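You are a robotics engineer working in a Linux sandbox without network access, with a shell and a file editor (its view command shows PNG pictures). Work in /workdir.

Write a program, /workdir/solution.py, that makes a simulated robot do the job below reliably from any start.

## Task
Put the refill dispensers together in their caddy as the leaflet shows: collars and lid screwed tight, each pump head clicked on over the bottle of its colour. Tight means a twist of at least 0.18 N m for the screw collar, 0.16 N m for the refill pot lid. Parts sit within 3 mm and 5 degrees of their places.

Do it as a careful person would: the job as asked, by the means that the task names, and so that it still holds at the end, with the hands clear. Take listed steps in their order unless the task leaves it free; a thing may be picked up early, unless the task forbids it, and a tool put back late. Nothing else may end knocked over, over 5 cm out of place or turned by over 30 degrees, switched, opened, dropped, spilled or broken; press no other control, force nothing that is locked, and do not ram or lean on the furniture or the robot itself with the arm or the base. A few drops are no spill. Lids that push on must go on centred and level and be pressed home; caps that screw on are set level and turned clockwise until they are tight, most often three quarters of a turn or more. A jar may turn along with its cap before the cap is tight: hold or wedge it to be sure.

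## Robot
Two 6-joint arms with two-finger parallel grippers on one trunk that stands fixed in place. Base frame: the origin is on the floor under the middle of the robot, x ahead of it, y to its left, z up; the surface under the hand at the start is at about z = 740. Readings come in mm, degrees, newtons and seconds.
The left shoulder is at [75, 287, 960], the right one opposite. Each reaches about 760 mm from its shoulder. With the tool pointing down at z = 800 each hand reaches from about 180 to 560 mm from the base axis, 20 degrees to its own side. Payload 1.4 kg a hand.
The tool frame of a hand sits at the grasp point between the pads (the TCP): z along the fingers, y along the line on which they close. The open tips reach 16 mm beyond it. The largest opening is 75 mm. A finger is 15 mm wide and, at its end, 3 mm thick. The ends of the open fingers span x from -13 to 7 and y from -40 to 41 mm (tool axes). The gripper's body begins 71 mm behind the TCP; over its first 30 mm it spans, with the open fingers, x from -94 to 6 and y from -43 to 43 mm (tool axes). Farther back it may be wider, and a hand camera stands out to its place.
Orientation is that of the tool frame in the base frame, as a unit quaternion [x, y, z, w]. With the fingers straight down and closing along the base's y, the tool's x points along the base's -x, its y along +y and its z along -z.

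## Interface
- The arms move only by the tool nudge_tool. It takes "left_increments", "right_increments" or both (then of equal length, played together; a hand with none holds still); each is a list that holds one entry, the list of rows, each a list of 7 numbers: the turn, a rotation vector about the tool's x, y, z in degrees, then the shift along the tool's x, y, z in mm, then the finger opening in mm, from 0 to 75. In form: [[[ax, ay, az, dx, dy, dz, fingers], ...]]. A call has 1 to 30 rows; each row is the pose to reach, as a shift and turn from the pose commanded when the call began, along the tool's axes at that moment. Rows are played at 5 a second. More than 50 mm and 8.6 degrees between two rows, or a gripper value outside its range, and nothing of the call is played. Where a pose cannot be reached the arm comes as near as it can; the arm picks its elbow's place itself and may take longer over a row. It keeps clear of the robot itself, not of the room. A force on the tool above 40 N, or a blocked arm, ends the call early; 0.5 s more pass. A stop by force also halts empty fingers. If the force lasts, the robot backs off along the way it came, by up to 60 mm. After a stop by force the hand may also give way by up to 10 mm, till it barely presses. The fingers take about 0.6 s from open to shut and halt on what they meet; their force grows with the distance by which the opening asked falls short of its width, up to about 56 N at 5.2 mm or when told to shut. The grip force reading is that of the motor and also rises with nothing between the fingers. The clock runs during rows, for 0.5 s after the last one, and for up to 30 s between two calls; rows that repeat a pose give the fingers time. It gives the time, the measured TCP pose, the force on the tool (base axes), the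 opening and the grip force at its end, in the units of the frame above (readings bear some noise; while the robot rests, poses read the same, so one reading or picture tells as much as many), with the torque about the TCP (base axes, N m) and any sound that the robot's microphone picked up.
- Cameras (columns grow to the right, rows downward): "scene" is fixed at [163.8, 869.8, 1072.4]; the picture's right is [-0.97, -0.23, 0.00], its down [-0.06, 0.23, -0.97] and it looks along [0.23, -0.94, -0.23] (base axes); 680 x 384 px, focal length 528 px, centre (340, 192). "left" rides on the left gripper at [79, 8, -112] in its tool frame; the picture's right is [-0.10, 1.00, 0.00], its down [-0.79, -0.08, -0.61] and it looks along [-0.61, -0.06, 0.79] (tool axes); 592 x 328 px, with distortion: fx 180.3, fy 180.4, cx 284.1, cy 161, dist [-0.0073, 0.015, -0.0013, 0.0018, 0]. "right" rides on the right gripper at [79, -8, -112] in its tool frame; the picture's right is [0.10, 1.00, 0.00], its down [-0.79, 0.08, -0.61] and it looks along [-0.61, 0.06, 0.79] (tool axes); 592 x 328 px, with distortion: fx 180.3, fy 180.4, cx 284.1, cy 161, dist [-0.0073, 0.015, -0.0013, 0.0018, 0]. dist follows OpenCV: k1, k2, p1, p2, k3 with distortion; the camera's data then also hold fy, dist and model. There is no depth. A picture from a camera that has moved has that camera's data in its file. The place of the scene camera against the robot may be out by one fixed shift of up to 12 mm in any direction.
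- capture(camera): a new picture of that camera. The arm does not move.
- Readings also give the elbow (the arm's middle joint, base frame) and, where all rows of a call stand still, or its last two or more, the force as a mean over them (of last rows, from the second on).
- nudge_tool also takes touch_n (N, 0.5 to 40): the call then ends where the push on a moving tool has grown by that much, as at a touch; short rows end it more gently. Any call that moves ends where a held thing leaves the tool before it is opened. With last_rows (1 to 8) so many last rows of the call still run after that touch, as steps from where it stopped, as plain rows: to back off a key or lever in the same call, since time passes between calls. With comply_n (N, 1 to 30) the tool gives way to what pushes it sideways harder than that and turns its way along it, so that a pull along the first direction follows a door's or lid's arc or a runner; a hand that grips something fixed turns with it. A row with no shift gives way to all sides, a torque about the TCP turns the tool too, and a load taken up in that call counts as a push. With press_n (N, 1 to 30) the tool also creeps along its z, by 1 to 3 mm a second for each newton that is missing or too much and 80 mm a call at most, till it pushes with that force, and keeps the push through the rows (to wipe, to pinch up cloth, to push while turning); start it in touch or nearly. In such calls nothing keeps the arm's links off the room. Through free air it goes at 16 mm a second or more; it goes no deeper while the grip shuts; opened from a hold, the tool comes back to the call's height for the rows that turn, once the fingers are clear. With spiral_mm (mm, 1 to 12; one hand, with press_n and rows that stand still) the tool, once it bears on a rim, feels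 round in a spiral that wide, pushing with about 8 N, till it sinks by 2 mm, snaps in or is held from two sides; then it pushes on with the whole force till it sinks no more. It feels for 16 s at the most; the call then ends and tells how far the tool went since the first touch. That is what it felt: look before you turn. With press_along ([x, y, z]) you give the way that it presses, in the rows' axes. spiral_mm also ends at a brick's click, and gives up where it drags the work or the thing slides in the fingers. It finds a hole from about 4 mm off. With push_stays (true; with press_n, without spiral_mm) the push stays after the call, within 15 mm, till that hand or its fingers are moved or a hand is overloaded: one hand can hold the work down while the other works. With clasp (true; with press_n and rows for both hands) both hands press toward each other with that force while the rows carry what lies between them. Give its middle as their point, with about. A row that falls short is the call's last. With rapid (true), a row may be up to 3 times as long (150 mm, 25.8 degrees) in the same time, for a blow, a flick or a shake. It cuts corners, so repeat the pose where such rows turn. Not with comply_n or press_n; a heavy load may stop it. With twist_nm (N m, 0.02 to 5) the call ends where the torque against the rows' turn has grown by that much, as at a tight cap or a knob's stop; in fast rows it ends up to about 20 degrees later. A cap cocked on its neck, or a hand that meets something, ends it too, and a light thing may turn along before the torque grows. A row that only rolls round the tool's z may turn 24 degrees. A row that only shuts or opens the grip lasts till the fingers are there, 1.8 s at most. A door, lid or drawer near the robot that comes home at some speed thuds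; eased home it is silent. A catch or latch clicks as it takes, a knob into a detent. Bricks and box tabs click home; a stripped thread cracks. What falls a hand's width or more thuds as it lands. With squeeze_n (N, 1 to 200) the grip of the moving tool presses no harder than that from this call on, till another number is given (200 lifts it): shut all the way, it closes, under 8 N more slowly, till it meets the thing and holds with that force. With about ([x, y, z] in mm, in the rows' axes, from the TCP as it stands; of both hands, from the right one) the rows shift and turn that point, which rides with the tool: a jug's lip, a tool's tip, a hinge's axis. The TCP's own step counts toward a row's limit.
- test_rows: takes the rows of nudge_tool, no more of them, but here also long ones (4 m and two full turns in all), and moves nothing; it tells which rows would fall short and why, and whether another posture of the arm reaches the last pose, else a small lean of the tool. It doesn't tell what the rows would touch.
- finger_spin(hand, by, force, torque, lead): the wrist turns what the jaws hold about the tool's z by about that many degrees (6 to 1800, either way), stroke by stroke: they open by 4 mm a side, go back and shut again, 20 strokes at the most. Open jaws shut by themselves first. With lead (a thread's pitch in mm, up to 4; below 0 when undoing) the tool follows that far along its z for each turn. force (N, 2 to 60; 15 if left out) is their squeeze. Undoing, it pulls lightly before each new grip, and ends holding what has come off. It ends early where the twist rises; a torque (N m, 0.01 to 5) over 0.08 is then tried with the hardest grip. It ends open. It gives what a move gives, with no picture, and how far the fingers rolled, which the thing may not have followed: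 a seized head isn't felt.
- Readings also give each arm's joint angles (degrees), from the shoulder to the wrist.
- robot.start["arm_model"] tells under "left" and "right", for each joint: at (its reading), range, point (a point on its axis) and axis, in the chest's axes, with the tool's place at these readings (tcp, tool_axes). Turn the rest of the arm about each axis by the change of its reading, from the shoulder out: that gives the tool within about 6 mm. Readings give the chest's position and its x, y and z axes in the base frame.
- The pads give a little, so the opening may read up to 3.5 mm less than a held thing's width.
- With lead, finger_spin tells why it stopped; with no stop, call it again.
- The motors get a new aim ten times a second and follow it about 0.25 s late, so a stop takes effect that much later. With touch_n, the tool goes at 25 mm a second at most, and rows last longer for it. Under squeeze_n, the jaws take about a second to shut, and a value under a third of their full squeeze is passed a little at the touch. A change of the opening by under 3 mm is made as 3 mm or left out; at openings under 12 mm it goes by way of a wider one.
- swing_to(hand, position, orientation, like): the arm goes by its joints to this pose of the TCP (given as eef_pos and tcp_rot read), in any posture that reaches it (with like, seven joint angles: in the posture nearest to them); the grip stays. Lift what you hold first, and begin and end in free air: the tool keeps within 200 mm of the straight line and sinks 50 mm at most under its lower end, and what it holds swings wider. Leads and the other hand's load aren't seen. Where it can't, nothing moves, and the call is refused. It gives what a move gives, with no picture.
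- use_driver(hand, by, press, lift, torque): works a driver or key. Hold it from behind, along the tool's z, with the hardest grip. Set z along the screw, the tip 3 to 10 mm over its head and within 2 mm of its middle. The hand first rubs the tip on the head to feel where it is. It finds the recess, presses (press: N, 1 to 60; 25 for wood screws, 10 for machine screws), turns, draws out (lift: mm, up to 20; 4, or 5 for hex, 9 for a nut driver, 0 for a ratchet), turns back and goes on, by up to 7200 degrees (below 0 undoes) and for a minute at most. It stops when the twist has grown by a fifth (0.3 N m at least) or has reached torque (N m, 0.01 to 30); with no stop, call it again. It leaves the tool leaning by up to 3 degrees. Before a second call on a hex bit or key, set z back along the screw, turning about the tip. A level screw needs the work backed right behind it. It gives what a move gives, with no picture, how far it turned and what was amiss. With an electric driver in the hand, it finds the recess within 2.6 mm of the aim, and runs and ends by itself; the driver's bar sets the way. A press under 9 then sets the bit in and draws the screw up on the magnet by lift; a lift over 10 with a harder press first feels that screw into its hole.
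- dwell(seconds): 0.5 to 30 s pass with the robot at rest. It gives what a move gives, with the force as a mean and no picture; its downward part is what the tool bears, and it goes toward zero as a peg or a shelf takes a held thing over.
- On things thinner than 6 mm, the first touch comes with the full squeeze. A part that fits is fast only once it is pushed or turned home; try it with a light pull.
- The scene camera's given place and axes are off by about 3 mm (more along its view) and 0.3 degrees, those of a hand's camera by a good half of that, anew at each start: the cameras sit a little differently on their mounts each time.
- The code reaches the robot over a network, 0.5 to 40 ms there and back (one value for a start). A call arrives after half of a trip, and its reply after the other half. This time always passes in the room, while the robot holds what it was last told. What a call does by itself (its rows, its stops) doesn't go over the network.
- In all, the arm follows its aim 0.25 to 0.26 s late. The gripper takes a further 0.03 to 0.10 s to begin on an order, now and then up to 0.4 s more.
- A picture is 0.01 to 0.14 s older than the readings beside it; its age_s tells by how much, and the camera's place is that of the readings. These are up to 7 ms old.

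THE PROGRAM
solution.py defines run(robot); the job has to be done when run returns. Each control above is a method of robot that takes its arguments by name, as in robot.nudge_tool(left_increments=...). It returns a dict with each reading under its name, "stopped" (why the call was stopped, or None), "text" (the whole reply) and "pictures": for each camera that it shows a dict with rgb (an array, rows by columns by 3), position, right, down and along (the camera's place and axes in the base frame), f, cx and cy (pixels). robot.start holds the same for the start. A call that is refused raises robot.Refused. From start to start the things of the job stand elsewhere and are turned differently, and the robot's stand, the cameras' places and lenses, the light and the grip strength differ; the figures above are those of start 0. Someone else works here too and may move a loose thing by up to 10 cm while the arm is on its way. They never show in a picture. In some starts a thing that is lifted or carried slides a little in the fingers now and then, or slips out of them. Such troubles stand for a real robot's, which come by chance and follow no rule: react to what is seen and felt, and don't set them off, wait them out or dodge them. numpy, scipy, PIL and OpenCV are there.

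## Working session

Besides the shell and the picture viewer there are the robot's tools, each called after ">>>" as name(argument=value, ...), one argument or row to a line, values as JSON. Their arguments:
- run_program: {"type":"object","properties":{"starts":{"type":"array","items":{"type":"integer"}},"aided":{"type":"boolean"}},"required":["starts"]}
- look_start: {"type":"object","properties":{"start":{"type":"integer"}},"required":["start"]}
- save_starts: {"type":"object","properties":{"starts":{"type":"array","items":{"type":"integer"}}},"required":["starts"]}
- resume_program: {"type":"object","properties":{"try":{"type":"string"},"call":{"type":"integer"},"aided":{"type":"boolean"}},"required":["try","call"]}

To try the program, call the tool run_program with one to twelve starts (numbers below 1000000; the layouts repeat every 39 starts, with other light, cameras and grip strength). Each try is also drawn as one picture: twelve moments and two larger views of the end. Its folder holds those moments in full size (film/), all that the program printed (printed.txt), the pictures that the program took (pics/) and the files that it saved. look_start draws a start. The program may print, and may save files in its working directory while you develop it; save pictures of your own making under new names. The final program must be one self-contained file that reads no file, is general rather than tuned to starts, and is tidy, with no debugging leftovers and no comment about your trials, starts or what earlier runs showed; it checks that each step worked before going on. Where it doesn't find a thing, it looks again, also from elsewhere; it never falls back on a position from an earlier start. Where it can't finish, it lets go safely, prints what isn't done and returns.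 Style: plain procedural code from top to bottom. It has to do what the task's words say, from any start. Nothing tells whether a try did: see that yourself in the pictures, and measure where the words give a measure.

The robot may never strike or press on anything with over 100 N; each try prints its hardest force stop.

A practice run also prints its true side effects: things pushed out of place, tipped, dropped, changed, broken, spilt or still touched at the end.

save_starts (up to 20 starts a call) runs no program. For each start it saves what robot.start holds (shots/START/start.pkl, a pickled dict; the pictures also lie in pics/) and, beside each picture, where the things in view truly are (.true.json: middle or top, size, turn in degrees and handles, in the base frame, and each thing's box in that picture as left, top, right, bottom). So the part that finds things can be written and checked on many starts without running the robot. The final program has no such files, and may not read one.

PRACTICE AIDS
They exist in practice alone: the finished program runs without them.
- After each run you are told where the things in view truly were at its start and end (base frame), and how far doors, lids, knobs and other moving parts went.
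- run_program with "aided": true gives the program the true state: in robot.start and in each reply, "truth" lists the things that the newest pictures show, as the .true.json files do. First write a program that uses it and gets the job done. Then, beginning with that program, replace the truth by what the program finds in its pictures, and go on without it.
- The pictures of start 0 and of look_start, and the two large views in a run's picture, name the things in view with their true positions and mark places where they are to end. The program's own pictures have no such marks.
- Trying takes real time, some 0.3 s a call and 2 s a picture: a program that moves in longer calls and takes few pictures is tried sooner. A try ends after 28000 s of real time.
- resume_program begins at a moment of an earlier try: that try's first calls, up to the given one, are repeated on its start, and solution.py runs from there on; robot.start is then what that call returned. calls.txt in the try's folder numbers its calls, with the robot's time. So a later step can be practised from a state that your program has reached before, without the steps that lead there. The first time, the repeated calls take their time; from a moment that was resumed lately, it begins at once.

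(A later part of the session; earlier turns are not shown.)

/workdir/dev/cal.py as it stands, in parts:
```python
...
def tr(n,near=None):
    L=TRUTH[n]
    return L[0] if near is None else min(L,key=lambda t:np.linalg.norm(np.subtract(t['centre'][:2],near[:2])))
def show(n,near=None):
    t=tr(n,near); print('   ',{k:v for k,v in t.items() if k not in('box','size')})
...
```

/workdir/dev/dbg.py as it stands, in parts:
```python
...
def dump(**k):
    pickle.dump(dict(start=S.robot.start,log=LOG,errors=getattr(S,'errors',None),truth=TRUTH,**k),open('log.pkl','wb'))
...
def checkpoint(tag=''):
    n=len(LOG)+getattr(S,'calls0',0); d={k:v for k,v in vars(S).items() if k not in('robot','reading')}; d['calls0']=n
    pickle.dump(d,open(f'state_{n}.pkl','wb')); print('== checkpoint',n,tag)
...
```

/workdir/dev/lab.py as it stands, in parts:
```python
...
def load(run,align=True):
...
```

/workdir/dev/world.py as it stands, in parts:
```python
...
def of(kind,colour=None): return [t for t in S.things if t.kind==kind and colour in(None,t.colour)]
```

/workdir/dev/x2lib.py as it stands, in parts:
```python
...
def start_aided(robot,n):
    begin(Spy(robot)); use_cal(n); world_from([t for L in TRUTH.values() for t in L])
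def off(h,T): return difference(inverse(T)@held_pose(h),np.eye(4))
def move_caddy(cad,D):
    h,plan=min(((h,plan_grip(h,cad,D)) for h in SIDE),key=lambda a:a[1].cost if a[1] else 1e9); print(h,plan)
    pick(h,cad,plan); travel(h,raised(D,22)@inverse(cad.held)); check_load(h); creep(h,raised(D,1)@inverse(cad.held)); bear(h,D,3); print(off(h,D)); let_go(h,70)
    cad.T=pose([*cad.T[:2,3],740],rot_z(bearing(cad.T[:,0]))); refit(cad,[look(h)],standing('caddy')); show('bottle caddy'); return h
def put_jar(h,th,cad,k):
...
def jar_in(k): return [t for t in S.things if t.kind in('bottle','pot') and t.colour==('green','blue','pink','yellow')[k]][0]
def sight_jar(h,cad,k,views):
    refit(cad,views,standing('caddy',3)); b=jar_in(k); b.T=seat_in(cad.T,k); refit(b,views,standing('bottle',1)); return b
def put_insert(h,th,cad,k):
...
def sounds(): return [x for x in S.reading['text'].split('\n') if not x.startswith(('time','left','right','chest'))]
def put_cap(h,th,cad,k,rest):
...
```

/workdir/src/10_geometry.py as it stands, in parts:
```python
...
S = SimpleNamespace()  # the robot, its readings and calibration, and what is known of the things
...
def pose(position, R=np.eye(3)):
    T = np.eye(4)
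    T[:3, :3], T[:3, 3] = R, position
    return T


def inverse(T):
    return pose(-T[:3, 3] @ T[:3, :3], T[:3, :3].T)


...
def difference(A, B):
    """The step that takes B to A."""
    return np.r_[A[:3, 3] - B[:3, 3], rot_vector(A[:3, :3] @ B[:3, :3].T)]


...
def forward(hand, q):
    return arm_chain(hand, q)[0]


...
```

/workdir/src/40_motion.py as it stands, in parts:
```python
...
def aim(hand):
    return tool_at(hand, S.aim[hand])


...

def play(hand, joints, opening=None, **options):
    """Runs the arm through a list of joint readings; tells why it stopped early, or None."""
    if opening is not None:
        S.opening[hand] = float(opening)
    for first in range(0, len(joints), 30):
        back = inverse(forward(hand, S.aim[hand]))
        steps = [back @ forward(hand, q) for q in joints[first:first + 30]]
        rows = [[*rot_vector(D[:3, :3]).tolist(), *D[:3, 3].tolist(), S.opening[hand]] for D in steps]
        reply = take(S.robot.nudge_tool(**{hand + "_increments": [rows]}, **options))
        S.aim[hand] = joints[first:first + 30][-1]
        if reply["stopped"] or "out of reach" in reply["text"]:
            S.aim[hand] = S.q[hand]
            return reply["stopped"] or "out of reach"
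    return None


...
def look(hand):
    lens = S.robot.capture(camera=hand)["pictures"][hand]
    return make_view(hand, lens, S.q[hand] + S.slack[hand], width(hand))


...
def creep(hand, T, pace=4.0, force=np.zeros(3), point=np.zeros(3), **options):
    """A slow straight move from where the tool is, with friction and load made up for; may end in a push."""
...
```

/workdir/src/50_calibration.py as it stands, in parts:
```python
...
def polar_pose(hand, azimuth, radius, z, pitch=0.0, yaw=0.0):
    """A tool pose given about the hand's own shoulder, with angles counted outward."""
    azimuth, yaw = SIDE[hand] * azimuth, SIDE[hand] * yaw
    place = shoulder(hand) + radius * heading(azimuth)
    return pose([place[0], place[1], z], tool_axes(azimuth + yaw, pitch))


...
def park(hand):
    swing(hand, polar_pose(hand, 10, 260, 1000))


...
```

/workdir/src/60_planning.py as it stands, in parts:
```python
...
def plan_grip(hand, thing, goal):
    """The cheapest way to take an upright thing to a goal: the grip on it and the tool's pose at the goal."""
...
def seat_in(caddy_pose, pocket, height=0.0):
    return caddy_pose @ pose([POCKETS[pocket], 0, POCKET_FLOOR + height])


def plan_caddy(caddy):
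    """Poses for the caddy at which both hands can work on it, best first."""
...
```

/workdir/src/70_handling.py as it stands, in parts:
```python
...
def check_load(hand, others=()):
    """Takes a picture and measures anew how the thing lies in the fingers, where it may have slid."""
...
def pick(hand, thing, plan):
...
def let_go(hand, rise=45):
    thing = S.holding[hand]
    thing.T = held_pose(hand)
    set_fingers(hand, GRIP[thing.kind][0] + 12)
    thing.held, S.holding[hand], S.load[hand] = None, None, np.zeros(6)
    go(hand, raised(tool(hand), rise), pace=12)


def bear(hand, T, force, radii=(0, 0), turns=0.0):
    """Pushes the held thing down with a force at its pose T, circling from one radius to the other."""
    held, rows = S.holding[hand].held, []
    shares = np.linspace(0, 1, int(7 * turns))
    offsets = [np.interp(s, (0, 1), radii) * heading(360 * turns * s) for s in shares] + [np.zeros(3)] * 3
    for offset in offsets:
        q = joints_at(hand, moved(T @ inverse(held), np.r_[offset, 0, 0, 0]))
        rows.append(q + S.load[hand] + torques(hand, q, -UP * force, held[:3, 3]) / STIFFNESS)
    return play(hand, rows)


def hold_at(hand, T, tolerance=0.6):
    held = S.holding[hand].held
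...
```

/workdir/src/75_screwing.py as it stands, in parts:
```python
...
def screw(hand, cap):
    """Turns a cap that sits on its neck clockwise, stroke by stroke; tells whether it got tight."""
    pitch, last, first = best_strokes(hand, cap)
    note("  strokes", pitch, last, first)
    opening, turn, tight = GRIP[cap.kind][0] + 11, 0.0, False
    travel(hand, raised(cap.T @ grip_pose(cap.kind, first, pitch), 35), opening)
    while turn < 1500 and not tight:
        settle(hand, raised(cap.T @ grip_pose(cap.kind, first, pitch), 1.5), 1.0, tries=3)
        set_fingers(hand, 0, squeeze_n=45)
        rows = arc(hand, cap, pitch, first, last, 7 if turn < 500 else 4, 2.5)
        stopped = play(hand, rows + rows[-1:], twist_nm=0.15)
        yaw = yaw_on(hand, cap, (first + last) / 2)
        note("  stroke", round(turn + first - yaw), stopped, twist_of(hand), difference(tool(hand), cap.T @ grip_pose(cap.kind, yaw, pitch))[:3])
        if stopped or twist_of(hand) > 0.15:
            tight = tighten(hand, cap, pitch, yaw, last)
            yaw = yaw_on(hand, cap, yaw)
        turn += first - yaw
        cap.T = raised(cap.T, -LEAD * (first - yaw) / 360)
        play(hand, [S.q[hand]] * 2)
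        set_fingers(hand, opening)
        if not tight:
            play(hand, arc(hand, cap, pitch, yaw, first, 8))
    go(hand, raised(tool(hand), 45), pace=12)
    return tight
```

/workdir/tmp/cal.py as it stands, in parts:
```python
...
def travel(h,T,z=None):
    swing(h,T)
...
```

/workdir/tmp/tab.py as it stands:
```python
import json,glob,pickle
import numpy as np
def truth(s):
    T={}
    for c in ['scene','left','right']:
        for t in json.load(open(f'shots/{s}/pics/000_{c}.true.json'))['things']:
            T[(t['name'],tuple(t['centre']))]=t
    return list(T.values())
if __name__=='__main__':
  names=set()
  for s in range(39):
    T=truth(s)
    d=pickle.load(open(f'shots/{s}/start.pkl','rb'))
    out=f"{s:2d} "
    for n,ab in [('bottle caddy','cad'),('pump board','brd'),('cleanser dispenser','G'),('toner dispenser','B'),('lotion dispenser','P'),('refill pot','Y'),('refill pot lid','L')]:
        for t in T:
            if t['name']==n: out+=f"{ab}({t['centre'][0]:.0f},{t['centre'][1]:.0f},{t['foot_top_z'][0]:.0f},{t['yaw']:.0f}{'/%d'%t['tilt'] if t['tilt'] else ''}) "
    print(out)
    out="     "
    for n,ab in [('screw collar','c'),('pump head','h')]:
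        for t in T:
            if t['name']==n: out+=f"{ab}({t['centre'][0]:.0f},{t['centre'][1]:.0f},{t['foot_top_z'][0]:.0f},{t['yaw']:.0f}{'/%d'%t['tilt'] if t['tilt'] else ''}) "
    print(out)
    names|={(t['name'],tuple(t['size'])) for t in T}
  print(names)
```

View /workdir/start0/pics/000_scene.png

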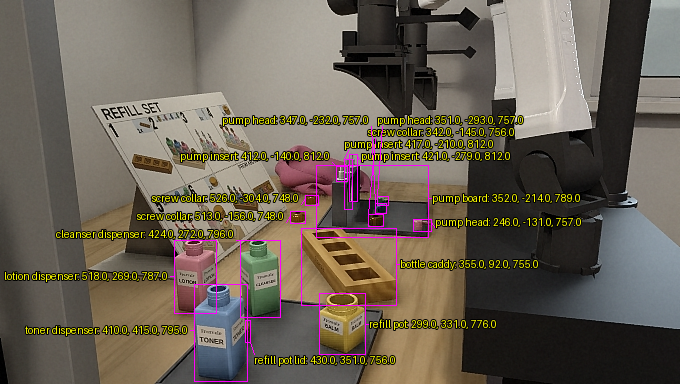

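```bash
cd /workdir; python3 tmp/tab.py; cat shots/1/pics/*left.true.json | head -80; ls shots/1/pics runs
```

```text
 0 cad(355,92,740,122) brd(352,-214,740,-86) G(424,272,748,-136/2) B(410,415,748,-90) P(518,269,740,-94) Y(299,331,748,-112) L(430,351,748,-168) 
     c(342,-145,748,-86) c(526,-304,740,-88) c(513,-156,740,-93) h(351,-293,748,-136) h(347,-232,748,159) h(246,-131,748,-86) 
 1 cad(431,27,740,-43) G(597,172,740,-46) B(503,345,748,-12) P(627,336,740,25) Y(511,270,748,66) L(431,300,748,-47) 
     c(470,-167,748,-64) c(620,-348,740,56) c(608,-213,740,-77) h(444,-244,748,-36) h(380,-299,748,-101) h(409,-153,748,-100) 
 2 cad(420,30,740,-161) G(444,173,748,-123) B(452,295,748,29) P(570,224,740,-70) Y(370,290,748,-90) L(376,216,748,-73) 
     c(410,-235,748,-90) c(413,-281,748,-10) c(572,-331,740,-74) h(358,-253,748,95) h(433,-386,748,-110) h(308,-422,740,-143) 
 3 cad(406,44,740,10) G(505,281,748,166/2) B(437,420,748,-109) P(478,357,748,-80) Y(383,381,748,-80) L(412,321,748,-107) 
     c(410,-135,748,-90) c(567,-296,740,175) c(397,-297,748,79) h(531,-217,740,-94) h(338,-210,748,-162) h(303,-91,740,82) 
 4 cad(429,3,740,-148) brd(415,-255,740,-90) G(460,235,748,-90) B(460,365,748,-90) P(561,307,740,66) Y(370,340,748,-90) L(539,170,740,52) 
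     c(342,-197,748,33) c(434,-275,748,146) c(574,-233,740,-174) h(346,-255,748,-90) h(323,-387,740,17) 
 5 cad(443,62,740,-95) G(460,285,748,-90) B(460,415,748,-90) P(571,306,740,39) Y(389,383,748,100) L(541,226,740,-99) 
     c(410,-135,748,-90) c(435,-201,748,-96) c(423,-284,748,42) h(375,-203,748,147) h(347,-275,748,-90) h(303,-174,740,61) 
 6 cad(471,-49,740,-161) brd(463,-296,740,-89) G(616,164,740,87) B(488,334,748,-94) P(522,215,748,-144) Y(420,290,748,-90) L(431,220,748,-41) 
     c(417,-217,748,-28) c(385,-379,748,0) c(457,-345,748,32) h(438,-296,748,-61) h(619,-314,740,57) h(366,-285,748,-138) 
 7 cad(371,-110,740,-171) G(410,135,748,-90) B(429,283,748,-95) P(521,236,740,141) Y(320,240,748,-90) L(310,143,748,163) 
     c(308,-249,748,-2) c(516,-405,740,-37) c(519,-329,740,-53) h(293,-388,748,-53) h(509,-465,740,126) h(265,-255,748,-166) 
 8 cad(440,-71,740,-81) brd(362,-358,740,-91) G(507,227,740,-50) B(378,278,748,6) P(524,155,740,-118) Y(345,213,748,-118) L(324,129,748,56) 
     c(334,-279,748,-31) c(362,-394,748,76) h(294,-357,748,-91) h(382,-332,748,-115) h(274,-268,748,42) 
 9 cad(361,-5,740,-5) brd(362,-254,740,-95) G(369,214,748,65) B(367,353,748,-178) P(290,241,748,-79) Y(504,175,740,159) L(495,311,740,94) 
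     c(327,-187,748,5) c(523,-325,740,-6) c(351,-324,748,-95) h(304,-277,748,-96) h(380,-270,748,74) h(272,-203,748,-58) 
10 cad(464,-113,740,14) brd(465,-355,740,-90) G(508,120,748,-94) B(510,265,748,-90) P(614,145,740,1) Y(420,240,748,-90) L(420,160,748,-90) 
     c(460,-285,748,-90) c(460,-355,748,-90) c(619,-371,740,129) h(381,-356,748,-145) h(463,-406,748,23) h(375,-283,748,172) 
11 cad(396,42,740,-155) brd(415,-205,740,-90) G(537,223,740,-15) B(460,415,748,-90) P(564,366,740,-177) Y(370,390,748,-90) L(438,304,748,111) 
     c(410,-135,748,-90) c(410,-205,748,-90) c(352,-299,748,137) h(561,-301,740,-1) h(342,-219,748,-70) h(294,-211,740,-173) 
12 cad(414,81,740,76) brd(365,-205,740,-90) G(522,359,740,134) B(410,415,748,-90) P(422,323,748,127) Y(307,337,748,176) L(343,277,748,79) 
     c(360,-135,748,-90) c(359,-299,748,30) c(300,-171,748,37) h(516,-291,740,-68) h(336,-239,748,-172) h(306,-122,748,-81) 
13 cad(421,-12,740,52) G(560,244,740,-139) B(460,315,748,-90) P(372,184,748,-144) Y(345,290,748,-114/1) L(445,169,748,-46) 
     c(377,-225,748,-1) c(577,-348,740,-79) c(412,-285,748,7) h(343,-353,748,43) h(563,-278,740,120) h(329,-239,748,175) 
14 cad(420,107,740,138) G(549,410,740,-66) B(460,465,748,-90) P(557,304,740,89) Y(369,407,748,128) L(367,325,748,79) 
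     c(346,-93,748,129) c(570,-124,740,-89) c(410,-176,748,6) h(436,-125,748,-78) h(347,-225,748,-90) h(376,-275,740,-175) 
15 cad(401,36,740,-16) brd(415,-255,740,-90) G(355,243,748,-102) B(460,365,748,-90) P(572,338,740,-150) Y(341,325,748,-92) L(401,320,748,-92) 
     c(429,-174,748,-36) c(339,-347,748,79) c(428,-248,748,75) h(398,-333,748,146) h(561,-354,740,144/180) h(377,-187,748,24) 
16 cad(432,40,740,149) brd(415,-205,740,-90) G(441,281,748,95) B(460,415,748,-90) P(361,323,748,161) Y(370,390,748,-90) L(563,299,740,-74) 
     c(410,-135,748,-90) c(435,-185,748,1) c(420,-259,748,-121) h(554,-194,740,-11) h(336,-260,748,-112) h(267,-195,734,-103/90) 
17 cad(445,-93,740,-93) brd(465,-355,740,-90) G(510,135,748,-90) B(510,265,748,-90) P(501,189,748,5) Y(618,143,740,-145) L(410,168,748,54) 
     c(590,-486,740,2) c(610,-376,740,-154) c(460,-425,748,-90) h(450,-371,748,116) h(392,-410,748,-152) h(382,-323,748,178) 
18 cad(458,9,740,-26) G(474,212,748,41) B(527,295,748,35/2) P(595,287,740,-129) Y(594,161,740,-125) L(388,254,748,79) 
     c(477,-189,748,31) c(619,-308,740,45) c(447,-344,748,13) h(395,-299,748,-105) h(377,-346,748,-104) h(518,-423,740,150) 
19 cad(447,84,740,-3) G(510,285,748,-90) B(510,415,748,-90) P(510,350,748,-90) Y(450,294,748,-80) L(621,357,740,-82) 
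     c(449,-143,748,-87) c(448,-242,748,-57) c(604,-246,740,-162) h(396,-242,748,-4) h(422,-312,748,47) h(490,-79,740,-100) 
20 cad(359,68,740,-24) brd(365,-255,740,-90) G(409,249,748,-89) B(357,377,748,-131) P(520,339,740,140) Y(491,214,740,163) L(341,303,748,176) 
     c(360,-185,748,-90) c(378,-243,748,60) c(524,-249,740,-7) h(297,-255,748,-90) h(334,-326,748,-152) h(297,-185,748,-90) 
21 cad(350,92,740,165) brd(355,-214,740,-86) G(339,269,748,-93) B(385,427,748,70) P(493,309,740,-110) Y(320,390,748,-90) L(323,333,748,-173) 
     c(344,-144,748,-86) c(352,-195,748,-2) c(506,-302,740,-150) h(308,-315,748,15) h(374,-273,748,-40) h(281,-84,740,33) 
22 cad(396,5,740,-35) brd(415,-305,740,-90) G(477,191,748,-90) B(460,315,748,-90) P(460,250,748,-90) Y(563,273,740,13) L(372,182,748,119) 
     c(410,-235,748,-90) c(569,-266,740,167) c(421,-348,748,176) h(335,-279,748,176) h(347,-375,748,-90) h(391,-179,740,-91) 
23 cad(476,42,740,23) brd(465,-205,740,-90) G(501,290,748,23) B(512,429,748,-90) P(576,220,740,-137) Y(408,349,748,118) L(589,388,740,49) 
     c(484,-139,748,-49) c(460,-205,748,-90) c(467,-300,748,-127) h(396,-205,748,-90) h(628,-289,740,82) h(396,-135,748,-90) 
24 cad(411,-67,740,124) G(436,154,748,-6) B(445,283,748,100) P(554,215,740,97) Y(370,240,748,-90) L(363,117,748,155) 
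     c(423,-273,748,171) c(352,-371,748,10) c(420,-434,748,-179) h(560,-364,740,-15) h(346,-425,748,-90) h(476,-226,740,120) 
25 cad(449,114,740,-165) brd(465,-205,740,-90) G(609,347,740,163) B(510,415,748,-90) P(618,284,740,-81) Y(395,355,748,-97) L(439,277,748,-62) 
     c(460,-135,748,-90) c(609,-190,740,-85) c(479,-251,748,87) h(405,-283,748,-113) h(423,-73,740,145) 
26 cad(470,69,740,-26) G(526,265,748,-99) B(470,415,748,144) P(471,259,748,174) Y(434,345,748,-22) L(410,282,748,-85) 
     c(460,-135,748,-90) c(624,-180,740,-145) h(385,-192,748,-9) h(430,-232,748,-138) h(503,-353,734,6/90) 
27 cad(477,-48,740,172) brd(465,-305,740,-90) G(624,274,740,-107) B(525,318,748,-91) P(527,224,748,9) Y(418,277,748,171) L(433,182,748,-22) 
     c(460,-235,748,-90) c(429,-285,748,-176) c(384,-397,748,-45) h(413,-342,748,-132) h(496,-184,740,38) 
28 cad(453,1,740,-156) G(510,235,748,-90) B(510,365,748,-90) P(607,175,740,176) Y(420,340,748,-90) L(403,225,748,127) 
     c(485,-160,748,40) c(472,-229,748,95) c(621,-329,740,-139) h(390,-313,748,138) h(626,-219,740,162) h(559,-122,740,-167) 
29 cad(351,-33,740,-132) G(510,247,740,38) B(410,315,748,-90) P(380,243,748,-170) Y(320,290,748,-90) L(307,192,748,-17) 
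     c(296,-221,748,101) c(522,-390,740,-4) c(337,-291,748,-119) h(519,-321,740,175) h(349,-384,748,-112) h(238,-363,740,-73) 
30 cad(502,-14,740,-90) brd(465,-305,740,-90) G(494,221,748,161) B(501,332,748,13) P(604,194,740,40) Y(407,228,748,-149) L(410,116,740,165) 
     c(474,-224,748,-91) c(472,-287,748,-117) c(627,-372,740,-2) h(397,-267,748,48) h(620,-291,740,-60) h(346,-283,740,177) 
31 cad(404,190,740,159) G(394,441,748,106) B(460,465,748,-90) P(485,366,748,-69) Y(575,395,740,133) L(382,329,748,-120) 
     c(410,-85,748,-90) c(334,-247,748,66) c(566,-128,740,13) h(346,-155,748,-90) h(567,-231,740,-139) h(520,-282,740,-98) 
32 cad(450,34,740,-90) G(568,331,740,-168) B(460,365,748,-90) P(460,300,748,-90) Y(343,338,748,-74/1) L(402,221,748,-179) 
     c(351,-189,748,105) c(427,-277,748,177) c(564,-221,740,179) h(338,-266,748,173) h(577,-339,740,17) h(335,-136,740,12) 
33 cad(462,-34,740,-9) brd(453,-265,740,-89) G(529,219,748,89) B(482,375,748,129) P(612,322,740,142) Y(398,260,748,30) L(592,194,740,-174) 
     c(470,-169,748,-62) c(404,-246,748,179) c(591,-212,740,153) h(620,-286,740,-17) h(391,-311,748,-5) h(398,-135,740,7) 
34 cad(477,-67,740,159) brd(465,-305,740,-90) G(510,185,748,-90) B(481,323,748,86) P(620,202,740,-176) Y(481,254,748,-75) L(620,291,740,-156) 
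     c(460,-235,748,-90) c(477,-316,748,-75) c(425,-396,748,96) h(407,-328,748,110) h(586,-396,740,-43) h(331,-286,740,168) 
35 cad(453,71,740,148) G(480,344,748,-147) B(514,407,748,-92) P(401,334,748,-74) Y(617,349,740,129) L(412,266,748,-66) 
     c(460,-135,748,-90) c(610,-178,740,-8) c(609,-311,740,-1) h(483,-178,748,-113) h(447,-283,748,-12) h(388,-108,748,60) 
36 cad(417,77,740,153) G(575,297,740,-159) B(460,365,748,-90) P(460,300,748,-90) Y(349,332,748,-131) L(371,221,748,148) 
     c(429,-172,748,-159) c(571,-339,740,-166) c(334,-294,748,-54) h(573,-275,740,62) h(419,-286,748,-89) h(449,-376,740,115) 
37 cad(358,-60,740,-174) brd(365,-305,740,-90) G(526,155,740,135) B(370,303,748,90) P(418,240,748,-90) Y(310,278,748,-72) L(307,210,748,135) 
     c(360,-235,748,-90) c(365,-390,748,39) c(525,-405,740,128) h(284,-311,748,-127) h(296,-375,748,-90) h(296,-235,748,-90) 
38 cad(396,31,740,114) G(441,259,748,43) B(464,345,748,97) P(545,190,740,-165) Y(370,340,748,-90) L(370,260,748,-90) 
     c(406,-148,748,-134) c(356,-265,748,-143) c(577,-293,740,167) h(560,-225,740,-111) h(328,-307,748,-93) h(351,-161,748,-10) 
{('refill pot lid', (44.0, 44.0, 16.0)), ('refill pot', (40.0, 40.0, 56.0)), ('bottle board', (220.0, 200.0, 11.0)), ('pump head', (18.0, 35.0, 18.0)), ('pump insert', (22.0, 22.0, 109.0)), ('screw collar', (31.0, 29.0, 17.0)), ('refill set leaflet', (420.0, 193.0, 265.0)), ('toner dispenser', (40.0, 40.0, 94.0)), ('bottle caddy', (256.0, 76.0, 30.0)), ('pump board', (230.0, 220.0, 98.0)), ('lotion dispenser', (40.0, 40.0, 94.0)), ('cleanser dispenser', (40.0, 40.0, 94.0))}
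{"time_s": 0.0, "things": [{"name": "bottle caddy", "centre": [431.0, 27.0, 755.0], "size": [256.0, 76.0, 30.0], "yaw": -43.0, "tilt": 0, "foot_top_z": [740.0, 770.0], "box": [100, 99, 162, 187]}, {"name": "cleanser dispenser", "centre": [597.0, 172.0, 787.0], "size": [40.0, 40.0, 94.0], "yaw": -46.0, "tilt": 0, "foot_top_z": [740.0, 834.0]}, {"name": "pump insert", "centre": [522.0, -178.0, 812.0], "size": [22.0, 22.0, 109.0], "yaw": -91.0, "tilt": 0, "foot_top_z": [758.0, 867.0], "box": [32, 181, 77, 213]}, {"name": "toner dispenser", "centre": [503.0, 345.0, 795.0], "size": [40.0, 40.0, 94.0], "yaw": -12.0, "tilt": 0, "foot_top_z": [748.0, 842.0], "box": [246, 157, 266, 192]}, {"name": "pump insert", "centre": [521.0, -248.0, 812.0], "size": [22.0, 22.0, 109.0], "yaw": -91.0, "tilt": 0, "foot_top_z": [758.0, 867.0], "box": [-1, 181, 56, 215]}, {"name": "lotion dispenser", "centre": [627.0, 336.0, 787.0], "size": [40.0, 40.0, 94.0], "yaw": 25.0, "tilt": 0, "foot_top_z": [740.0, 834.0], "box": [250, 186, 271, 219]}, {"name": "pump insert", "centre": [521.0, -318.0, 812.0], "size": [22.0, 22.0, 109.0], "yaw": -91.0, "tilt": 0, "foot_top_z": [758.0, 867.0], "box": [-37, 182, 30, 218]}, {"name": "refill pot", "centre": [511.0, 270.0, 776.0], "size": [40.0, 40.0, 56.0], "yaw": 66.0, "tilt": 0, "foot_top_z": [748.0, 804.0]}, {"name": "screw collar", "centre": [470.0, -167.0, 756.0], "size": [31.0, 29.0, 17.0], "yaw": -64.0, "tilt": 0, "foot_top_z": [748.0, 765.0], "box": [57, 159, 78, 172]}, {"name": "pump head", "centre": [444.0, -244.0, 757.0], "size": [18.0, 35.0, 18.0], "yaw": -36.0, "tilt": 0, "foot_top_z": [748.0, 766.0], "box": [13, 155, 41, 165]}, {"name": "screw collar", "centre": [620.0, -348.0, 748.0], "size": [31.0, 29.0, 17.0], "yaw": 56.0, "tilt": 0, "foot_top_z":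 [740.0, 757.0]}, {"name": "pump head", "centre": [380.0, -299.0, 757.0], "size": [18.0, 35.0, 18.0], "yaw": -101.0, "tilt": 0, "foot_top_z": [748.0, 766.0], "box": [-46, 132, -15, 147]}, {"name": "screw collar", "centre": [608.0, -213.0, 748.0], "size": [31.0, 29.0, 17.0], "yaw": -77.0, "tilt": 0, "foot_top_z": [740.0, 757.0], "box": [85, 191, 102, 202]}, {"name": "pump head", "centre": [409.0, -153.0, 757.0], "size": [18.0, 35.0, 18.0], "yaw": -100.0, "tilt": 0, "foot_top_z": [748.0, 766.0], "box": [40, 141, 62, 154]}, {"name": "refill pot lid", "centre": [431.0, 300.0, 756.0], "size": [44.0, 44.0, 16.0], "yaw": -47.0, "tilt": 0, "foot_top_z": [748.0, 764.0], "box": [225, 134, 245, 150]}, {"name": "bottle board", "centre": [465.0, 300.0, 745.0], "size": [220.0, 200.0, 11.0], "yaw": -90.0, "tilt": 0, "foot_top_z": [740.0, 751.0], "box": [181, 112, 284, 181]}]}runs:
003_start5
004_start5
005_start3
005_start5
005_start7
006_start7
007_start1
007_start23
007_start5
008_start5
009_start5
010_start5
011_start14
011_start5
012_start5
013_start5
014_start1
015_start1
016_start1
017_start1
018_start1
019_start1
020_start1

shots/1/pics:
000_left.json
000_left.png
000_left.true.json
000_right.json
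000_right.png
000_right.true.json
000_scene.json
000_scene.png
000_scene.true.json
```

```bash
cd /workdir; python3 - <<'E'
import re
p='src/40_motion.py'; s=open(p).read()
s=s.replace('''def play(hand, joints, opening=None, **options):
    """Runs the arm through a list of joint readings; tells why it stopped early, or None."""
    if opening is not None:
        S.opening[hand] = float(opening)
''','''def filled(hand, joints, shift=46.0, turn=8.2):
    """The joints from the aim on, with rows put in where a step is longer than this."""
    rows = [S.aim[hand]]
    for q in joints:
        step = difference(forward(hand, q), forward(hand, rows[-1]))
        count = int(max(np.linalg.norm(step[:3]) / shift, np.linalg.norm(step[3:]) / turn)) + 1
        rows += list(np.linspace(rows[-1], q, count + 1)[1:])
    return rows[1:]


def play(hand, joints, opening=None, **options):
    """Runs the arm through a list of joint readings; tells why it stopped early, or None."""
    if opening is not None:
        S.opening[hand] = float(opening)
    joints = filled(hand, joints)
''')
open(p,'w').write(s)
p='src/70_handling.py'; s=open(p).read()
s=s.replace('''    return play(hand, rows)


def hold_at''','''    return play(hand, filled(hand, rows, 5, 1.2))


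def relax(hand):
    """Takes a push off slowly."""
    return play(hand, filled(hand, [S.q[hand] + S.load[hand]] * 2, 8, 2))


def hold_at''')
open(p,'w').write(s)
p='src/75_screwing.py'; s=open(p).read()
s=s.replace("play(hand, [S.q[hand]] * 2)","relax(hand)")
open(p,'w').write(s)
E
cat > dev/x4.py <<'E'
def run(robot):
    start_aided(robot,1)
    try:
        park('right'); park('left'); cad=of('caddy')[0]
        h=move_caddy(cad,plan_caddy(cad)[0][1])
        if h=='right': park(h)
        for k,c in ((3,'yellow'),(0,'green')):
            put_jar('left',[t for t in S.things if t.colour==c and t.kind in('bottle','pot')][0],cad,k)
        checkpoint()
        put_cap('left',of('lid')[0],cad,3,48)
        travel('left',polar_pose('left',10,260,1000)); checkpoint()
        h='right'; k=0
        put_insert(h,of('insert')[0],cad,0)
        put_cap(h,min(of('collar'),key=lambda t:t.T[0,3]),cad,0,88)
        for th in of('head'): print(th.T[:3,3],plan_grip(h,th,seat_in(cad.T,0,112)))
        th=min(of('head'),key=lambda t:t.T[0,3]); b=jar_in(k)
        plan=plan_grip(h,th,seat_in(cad.T,k,112)); pick(h,th,plan)
        seat=lambda z=0: pose(b.T[:3,3],cad.T[:3,:3])@pose([0,0,122.5+z])
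        travel(h,seat(25)@inverse(th.held)); sight_jar(h,cad,k,[check_load(h)])
        hold_at(h,seat(6),1); sight_jar(h,cad,k,[check_load(h)]); hold_at(h,seat(3)); print('hover',off(h,seat())); checkpoint()
        for z in (0,-3,-6,-9,-12):
            creep(h,seat(z)@inverse(th.held),3); o=off(h,seat()); print(z,o,tr('pump head',seat()[:3,3])['centre'],tr('pump head',seat()[:3,3])['foot_top_z'])
            if o[2]>z+2: break
        look(h)
        for r in ((.5,3),(3,5)):
            if off(h,seat())[2]>-3: bear(h,seat(off(h,seat())[2]),1.5,r,4); print('wig',off(h,seat()))
        for F in (3,6,9,12,15,18,22,26):
            o=off(h,seat()); bear(h,seat(o[2]),F); t=tr('pump head',seat()[:3,3]); print(F,off(h,seat()),S.reading[h+'_wrist_force'],t['foot_top_z'],t['tilt'],sounds())
            if 'click' in S.reading['text']: break
        look(h); relax(h); let_go(h,40); look(h); show('pump head',seat()[:3,3]); th.T=seat(-10); park(h); checkpoint()
    finally: dump()
E
python3 dev/build.py dev/dbg.py dev/cal.py dev/world.py dev/x2lib.py dev/x4.py
```

```text
1311 lines
```

>>> run_program(
  starts=[1],
  aided=true,
)

```text
start 1: the program ran to its end; ended at 510 s after 314 calls; force stops 0; side effects: none; picture: runs/021_start1/film.png
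truly, at the start (base frame, mm): bottle caddy middle [431.0, 27.0, 755.0], turned -43.0 degrees; cleanser dispenser middle [597.0, 172.0, 787.0], turned -46.0 degrees; pump insert middle [522.0, -178.0, 812.0], turned -91.0 degrees; toner dispenser middle [503.0, 345.0, 795.0], turned -12.0 degrees; pump insert middle [521.0, -248.0, 812.0], turned -91.0 degrees; lotion dispenser middle [627.0, 336.0, 787.0], turned 25.0 degrees; pump insert middle [521.0, -318.0, 812.0], turned -91.0 degrees; refill pot middle [511.0, 270.0, 776.0], turned 66.0 degrees; screw collar middle [470.0, -167.0, 756.0], turned -64.0 degrees; pump head middle [444.0, -244.0, 757.0], turned -36.0 degrees; screw collar middle [620.0, -348.0, 748.0], turned 56.0 degrees; pump head middle [380.0, -299.0, 757.0], turned -101.0 degrees; screw collar middle [608.0, -213.0, 748.0], turned -77.0 degrees; pump head middle [409.0, -153.0, 757.0], turned -100.0 degrees; refill pot lid middle [431.0, 300.0, 756.0], turned -47.0 degrees; bottle board middle [465.0, 300.0, 745.0], turned -90.0 degrees
truly, at the end (base frame, mm): bottle caddy middle [317.0, 19.0, 755.0], turned 89.0 degrees; cleanser dispenser middle [316.0, -74.0, 795.0], turned -92.0 degrees; pump insert middle [316.0, -75.0, 816.0], turned -166.0 degrees; toner dispenser middle [503.0, 345.0, 795.0], turned -12.0 degrees; pump insert middle [521.0, -248.0, 812.0], turned -91.0 degrees; lotion dispenser middle [627.0, 336.0, 787.0], turned 25.0 degrees; pump insert middle [521.0, -318.0, 812.0], turned -91.0 degrees; refill pot middle [318.0, 112.0, 776.0], turned 88.0 degrees; screw collar middle [516.0, -209.0, 756.0], turned -61.0 degrees; pump head middle [444.0, -244.0, 757.0], turned -36.0 degrees; screw collar middle [620.0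, -348.0, 748.0], turned 56.0 degrees; pump head middle [324.0, -75.0, 871.0], turned 88.0 degrees; screw collar middle [608.0, -213.0, 748.0], turned -77.0 degrees; pump head middle [409.0, -153.0, 757.0], turned -100.0 degrees; refill pot lid middle [318.0, 112.0, 801.0], turned -134.0 degrees; bottle board middle [465.0, 300.0, 745.0], turned -90.0 degrees
: 'screw collar', 'centre': [470.0, -167.0, 756.0], 'yaw': -64.0, 'tilt': 0, 'foot_top_z': [748.0, 765.0]}
    {'name': 'bottle caddy', 'centre': [317.0, 19.0, 755.0], 'yaw': 89.0, 'tilt': 0, 'foot_top_z': [740.0, 770.0]}
== checkpoint 269 
[ 449.   -237.12  748.  ] namespace(cost=np.float64(1.4273370572591535), pitch=0, yaw=310, put_yaw=310)
[ 388.34 -300.62  748.  ] namespace(cost=np.float64(1.6153279276052084), pitch=0, yaw=50, put_yaw=50)
[ 417.37 -154.48  748.  ] namespace(cost=np.float64(2.9927275318173954), pitch=8, yaw=230, put_yaw=230)
  refit head 71 0.88 -0.014 [-0.   -1.83 -0.   -0.01  0.   -0.  ] [ 388.34 -302.45  748.  ]
  refit head 142 0.74 -0.02 [-0.28 -0.   -0.03 -0.01  0.    1.  ] [ 388.06 -302.45  747.97]
  shut 16.7 [ 0.64 -0.06 17.55]
  refit head 23 0.61 -0.039 [-1.25 -1.14 -0.02  0.   -0.    0.31] [ 386.81 -303.59  747.95]
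  load head 24 0.79 -0.012 [-0.2  -0.03 -0.06 -0.04 -0.07  0.01]
  load head 24 0.92 -0.018 [-0.02  0.03  0.01  0.07  0.09 -0.14]
  refit caddy 109 0.85 0.0 [ 1.24 -0.53  0.01 -0.01  0.   -0.11] [317.2   18.54 740.04]
  refit bottle 58 0.92 0.012 [-0.02  0.05  0.02 -0.   -0.01 -1.49] [315.62 -74.39 748.22]
  load head 24 0.9 -0.024 [-0.28 -0.28  0.01  0.12  0.15 -0.26]
  refit caddy 103 0.93 0.0 [-0.19  0.78  0.01  0.   -0.   -0.03] [317.01  19.31 740.05]
  refit bottle 64 0.87 0.011 [ 0.18  0.09  0.02 -0.01 -0.01 -1.34] [315.58 -73.56 748.22]
hover [-0.59  0.51  3.43  0.11  0.    0.29]
== checkpoint 295 
0 [-1.58  1.24 -0.82  0.09 -0.02  0.29] [322.0, -77.0, 903.0] [894.0, 912.0]
-3 [-0.85  0.79 -1.83  0.07 -0.04  0.32] [322.0, -77.0, 903.0] [894.0, 912.0]
-6 [-0.96  0.68 -3.4  -0.12 -0.21  0.3 ] [322.0, -77.0, 903.0] [894.0, 912.0]
3 [-1.23  1.23 -3.58  0.02 -0.16  0.24] [-0.7, 0.1, 2.7] [894.0, 912.0] 1 []
6 [-0.7   1.37 -4.1   0.23 -0.13  0.31] [3.5, 4.3, 6.0] [894.0, 912.0] 1 []
9 [-0.87  1.79 -5.32  0.36 -0.09  0.25] [-0.9, -0.4, 7.6] [894.0, 912.0] 1 []
12 [-0.74  2.   -7.34  0.41 -0.16  0.3 ] [0.8, 0.1, 11.2] [894.0, 912.0] 1 []
15 [ -0.56   2.75 -11.51   0.76  -0.1    0.54] [0.8, 1.4, 14.0] [894.0, 912.0] 1 ['heard: snap']
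18 [ -0.32   2.79 -12.29   0.67  -0.3    0.33] [0.6, -0.2, 17.5] [894.0, 912.0] 1 []
22 [ -0.39   2.94 -13.29   0.62  -0.41   0.31] [-0.4, -0.4, 21.5] [894.0, 912.0] 1 []
26 [ -2.15   4.51 -16.94   1.08   0.08   0.21] [-1.8, -1.6, 24.3] [894.0, 912.0] 1 []
    {'name': 'pump head', 'centre': [322.0, -77.0, 903.0], 'yaw': 87.0, 'tilt': 1, 'foot_top_z': [894.0, 912.0]}
== checkpoint 314
```

```bash
cd /workdir; sed -n '/checkpoint/,$p' runs/021_start1/printed.txt | head -90
```

```text
== checkpoint 87 
namespace(cost=np.float64(0.8210790244778674), pitch=0, yaw=315, put_yaw=270)
  refit lid 53 0.7 -0.066 [ 0.94 -1.83 -0.08  0.    0.    0.  ] [431.94 298.17 747.92]
  refit lid 106 0.9 -0.006 [ 0.05  2.92 -0.15  0.   -0.    0.  ] [431.99 301.09 747.77]
  shut 42.8 [-0.76  0.72 16.71]
  refit lid 27 1.0 -0.001 [-0.2   0.02 -0.    0.   -0.    0.  ] [431.79 301.11 747.77]
  load lid 27 0.97 -0.004 [-0.04 -0.02  0.01  0.   -0.   -0.  ]
  load lid 27 0.93 -0.004 [-0.02 -0.01 -0.02  0.01  0.01 -0.  ]
  refit caddy 109 0.96 0.0 [ 0.86  1.44  0.01 -0.    0.   -0.18] [316.79  19.   740.03]
  refit pot 41 0.93 -0.008 [-0.44  0.73 -0.04 -0.   -0.01 -0.36] [316.86 112.74 747.86]
  load lid 27 0.95 -0.004 [-0.01 -0.01 -0.01  0.   -0.01  0.  ]
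  refit caddy 98 0.97 -0.0 [-0.2  -1.12 -0.02 -0.02  0.01 -0.13] [316.59  17.88 740.01]
  refit pot 38 0.99 0.002 [ 0.13  0.64  0.01 -0.01  0.02 -0.1 ] [317.45 111.53 747.86]
hover [ 0.4  -0.14  9.15 -0.05  0.01  0.01]
down [ 0.46  0.06  1.98 -0.23 -0.03 -0.02]
wig [ 0.49 -0.36  2.    0.1   0.05  0.08]
    {'name': 'refill pot lid', 'centre': [318.0, 112.0, 806.0], 'yaw': 45.0, 'tilt': 0, 'foot_top_z': [798.0, 814.0]}
  refit lid 53 0.92 0.005 [0.03 0.22 1.77 0.   0.   0.  ] [317.54 111.83 797.64]
  strokes 0 -230.7457136709623 -20.74571367096229
  stroke 209 None 0.019999999999999997 [-0.24 -0.15  0.63]
  stroke 419 None 0.010000000000000002 [ 0.39 -0.17 -0.02]
  stroke 530 stopped in row 18 (left hand): the torque grew by the amount asked; the commanded pose is now the measured one -0.02 [-0.75  0.34  0.49]
   tighten -134.8 0.12 [0.14, 0.0, 0.16]
   tighten -136.9 0.23 [0.19, -0.04, 0.27]
   tighten -138.4 0.26 [0.12, -0.07, 0.3]
   tighten -139.9 0.28 [0.11, -0.07, 0.32]
   tighten -141.5 0.36000000000000004 [0.09, -0.25, 0.4]
   tighten -142.9 0.30000000000000004 [0.11, -0.1, 0.34]
True
    {'name': 'refill pot lid', 'centre': [318.0, 112.0, 801.0], 'yaw': -134.0, 'tilt': 0, 'foot_top_z': [793.0, 809.0]}
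    {'name': 'bottle caddy', 'centre': [317.0, 19.0, 755.0], 'yaw': 90.0, 'tilt': 0, 'foot_top_z': [740.0, 770.0]}
== checkpoint 137 
== checkpoint 138 
namespace(cost=np.float64(0.810422225655496), pitch=15, yaw=105, put_yaw=285)
  refit insert 103 0.76 0.008 [ 0.68 -1.82  0.01 -0.12 -0.05  0.  ] [ 522.68 -179.82  758.01]
  refit insert 209 0.78 0.013 [-0.07 -0.25 -0.03 -0.12 -0.07  0.  ] [ 522.61 -180.07  757.98]
  shut 10.9 [24.18  0.05 99.06]
  refit insert 60 0.87 -0.002 [ 1.27 -2.23  0.02 -0.05 -0.01  0.  ] [ 523.87 -182.3   758.  ]
  load insert 55 0.63 -0.004 [ 0.03  0.49  0.12  0.07  0.44 -0.  ]
  load insert 57 0.78 -0.012 [ 0.05 -0.    0.02  0.38  0.21 -0.  ]
  refit caddy 108 0.96 0.0 [ 0.6   1.17  0.01  0.01 -0.01 -0.06] [317.2   19.05 740.02]
  refit bottle 105 0.64 0.011 [-0.21 -0.15  0.01  0.    0.02 -0.72] [316.18 -74.08 748.16]
  load insert 23 0.78 -0.004 [14.71  3.75 -3.56  1.39 -7.35  0.04]
  refit caddy 106 0.96 0.0 [ 0.04 -0.37  0.05  0.01 -0.01 -0.12] [317.23  18.69 740.07]
  refit bottle 98 0.68 0.019 [-0.41  0.08  0.02  0.03 -0.   -0.25] [315.83 -74.22 748.2 ]
  hover [-1.14  1.57 20.79  0.34  0.15 -0.01]
  down [-0.28  1.66 13.12  0.26 -0.09 -0.03]
  down [-0.56  2.37  6.4   0.37 -0.04 -0.04]
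  down [-0.65  2.57  1.39  0.35 -0.06 -0.04]
    {'name': 'pump insert', 'centre': [316.0, -73.0, 903.0], 'yaw': -87.0, 'tilt': 4, 'foot_top_z': [848.0, 958.0]}
    {'name': 'pump insert', 'centre': [317.0, -74.0, 816.0], 'yaw': -90.0, 'tilt': 0, 'foot_top_z': [762.0, 871.0]}
namespace(cost=np.float64(4.242459142049714), pitch=-10, yaw=195, put_yaw=270)
  refit collar 74 0.79 0.008 [ 0.55 -1.98  0.   -0.   -0.    0.  ] [ 470.55 -168.98  748.  ]
  refit collar 148 0.49 0.007 [-0.05  0.02  0.01 -0.   -0.   -0.  ] [ 470.49 -168.97  748.01]
  shut 0.0 [-1.11 -0.04 18.82]
  refit collar 33 0.21 -0.005 [-0.04  0.85  0.01 -0.    0.   -0.  ] [ 470.45 -168.12  748.02]
  load collar 32 0.18 0.002 [-0.12 -0.11  0.    0.01 -0.    0.  ]
  load collar 32 0.21 -0.017 [ 0.09 -0.16  0.02  0.01  0.01  0.  ]
  refit caddy 114 0.87 0.001 [-1.76 -0.19  0.06 -0.   -0.01 -0.14] [315.48  18.5  740.13]
  refit bottle 70 0.86 0.0 [-0.18 -0.16 -0.   -0.02  0.    0.57] [314.07 -74.64 748.25]
  load collar 34 0.5 -0.003 [-3.05 -1.24 -2.06  0.74  9.27 -0.06]
  refit caddy 108 0.89 -0.001 [ 0.48  0.57 -0.1  -0.02 -0.   -0.1 ] [315.96  19.06 740.03]
  refit bottle 66 0.84 -0.007 [-0.83  0.19 -0.03  0.   -0.01 -0.18] [313.74 -73.73 748.14]
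hover [ 1.9   1.87 30.03  0.28 -0.38  0.04]
down [ 2.11  1.37 28.   -0.49 -0.    0.08]
wig [ 0.23 -1.28 30.1  -0.41 -0.1   0.18]
    {'name': 'screw collar', 'centre': [470.0, -167.0, 756.0], 'yaw': -64.0, 'tilt': 0, 'foot_top_z': [748.0, 765.0]}
  refit collar 58 0.44 -0.007 [ 0.21 -1.89  3.42  0.01 -0.   -0.  ] [313.99 -75.48 839.57]
  strokes 0 -152.40610813477048 57.59389186522951
  stroke 5 stopped in row 3 (right hand): the torque grew by the amount asked; the commanded pose is now the measured one -0.19 [-0.02 -0.05  2.07]
   tighten 50.6 0.019999999999999997 [-0.11, 0.07, 0.06]
   tighten 48.6 0.16 [-0.07, 0.02, 0.2]
   tighten 46.7 0.13999999999999999 [-0.04, 0.03, 0.18]
   tighten 44.7 0.19 [-0.08, 0.06, 0.23]
   tighten 42.4 0.07999999999999999 [0.06, -0.01, 0.12]
   tighten 39.9 0.030000000000000006 [0.01, 0.0, 0.07]
   tighten 37.5 0.04 [0.02, -0.02, 0.08]
   tighten 35.3 0.049999999999999996 [-0.02, 0.04, 0.09]
   tighten 33.5 0.04 [-0.11, 0.07, 0.08]
   tighten 31.8 0.13 [-0.09, 0.04, 0.17]
   tighten 30.4 0.16 [-0.08, 0.07, 0.2]
   tighten 29.1 0.19 [-0.06, 0.01, 0.23]
   tighten 27.9 0.19999999999999998 [-0.11, 0.11, 0.24]
   tighten 26.6 0.24999999999999997 [-0.06, 0.06, 0.29]
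   tighten 25.6 0.19 [-0.1, 0.09, 0.23]
   tighten 24.6 0.26 [-0.08, -0.02, 0.3]
   tighten 23.6 0.27 [-0.04, 0.01, 0.31]
   tighten 22.7 0.26 [-0.06, 0.0, 0.3]
   tighten 22.0 0.27 [-0.13, 0.01, 0.31]
   tighten 20.9 0.28 [-0.09, 0.06, 0.32]
```

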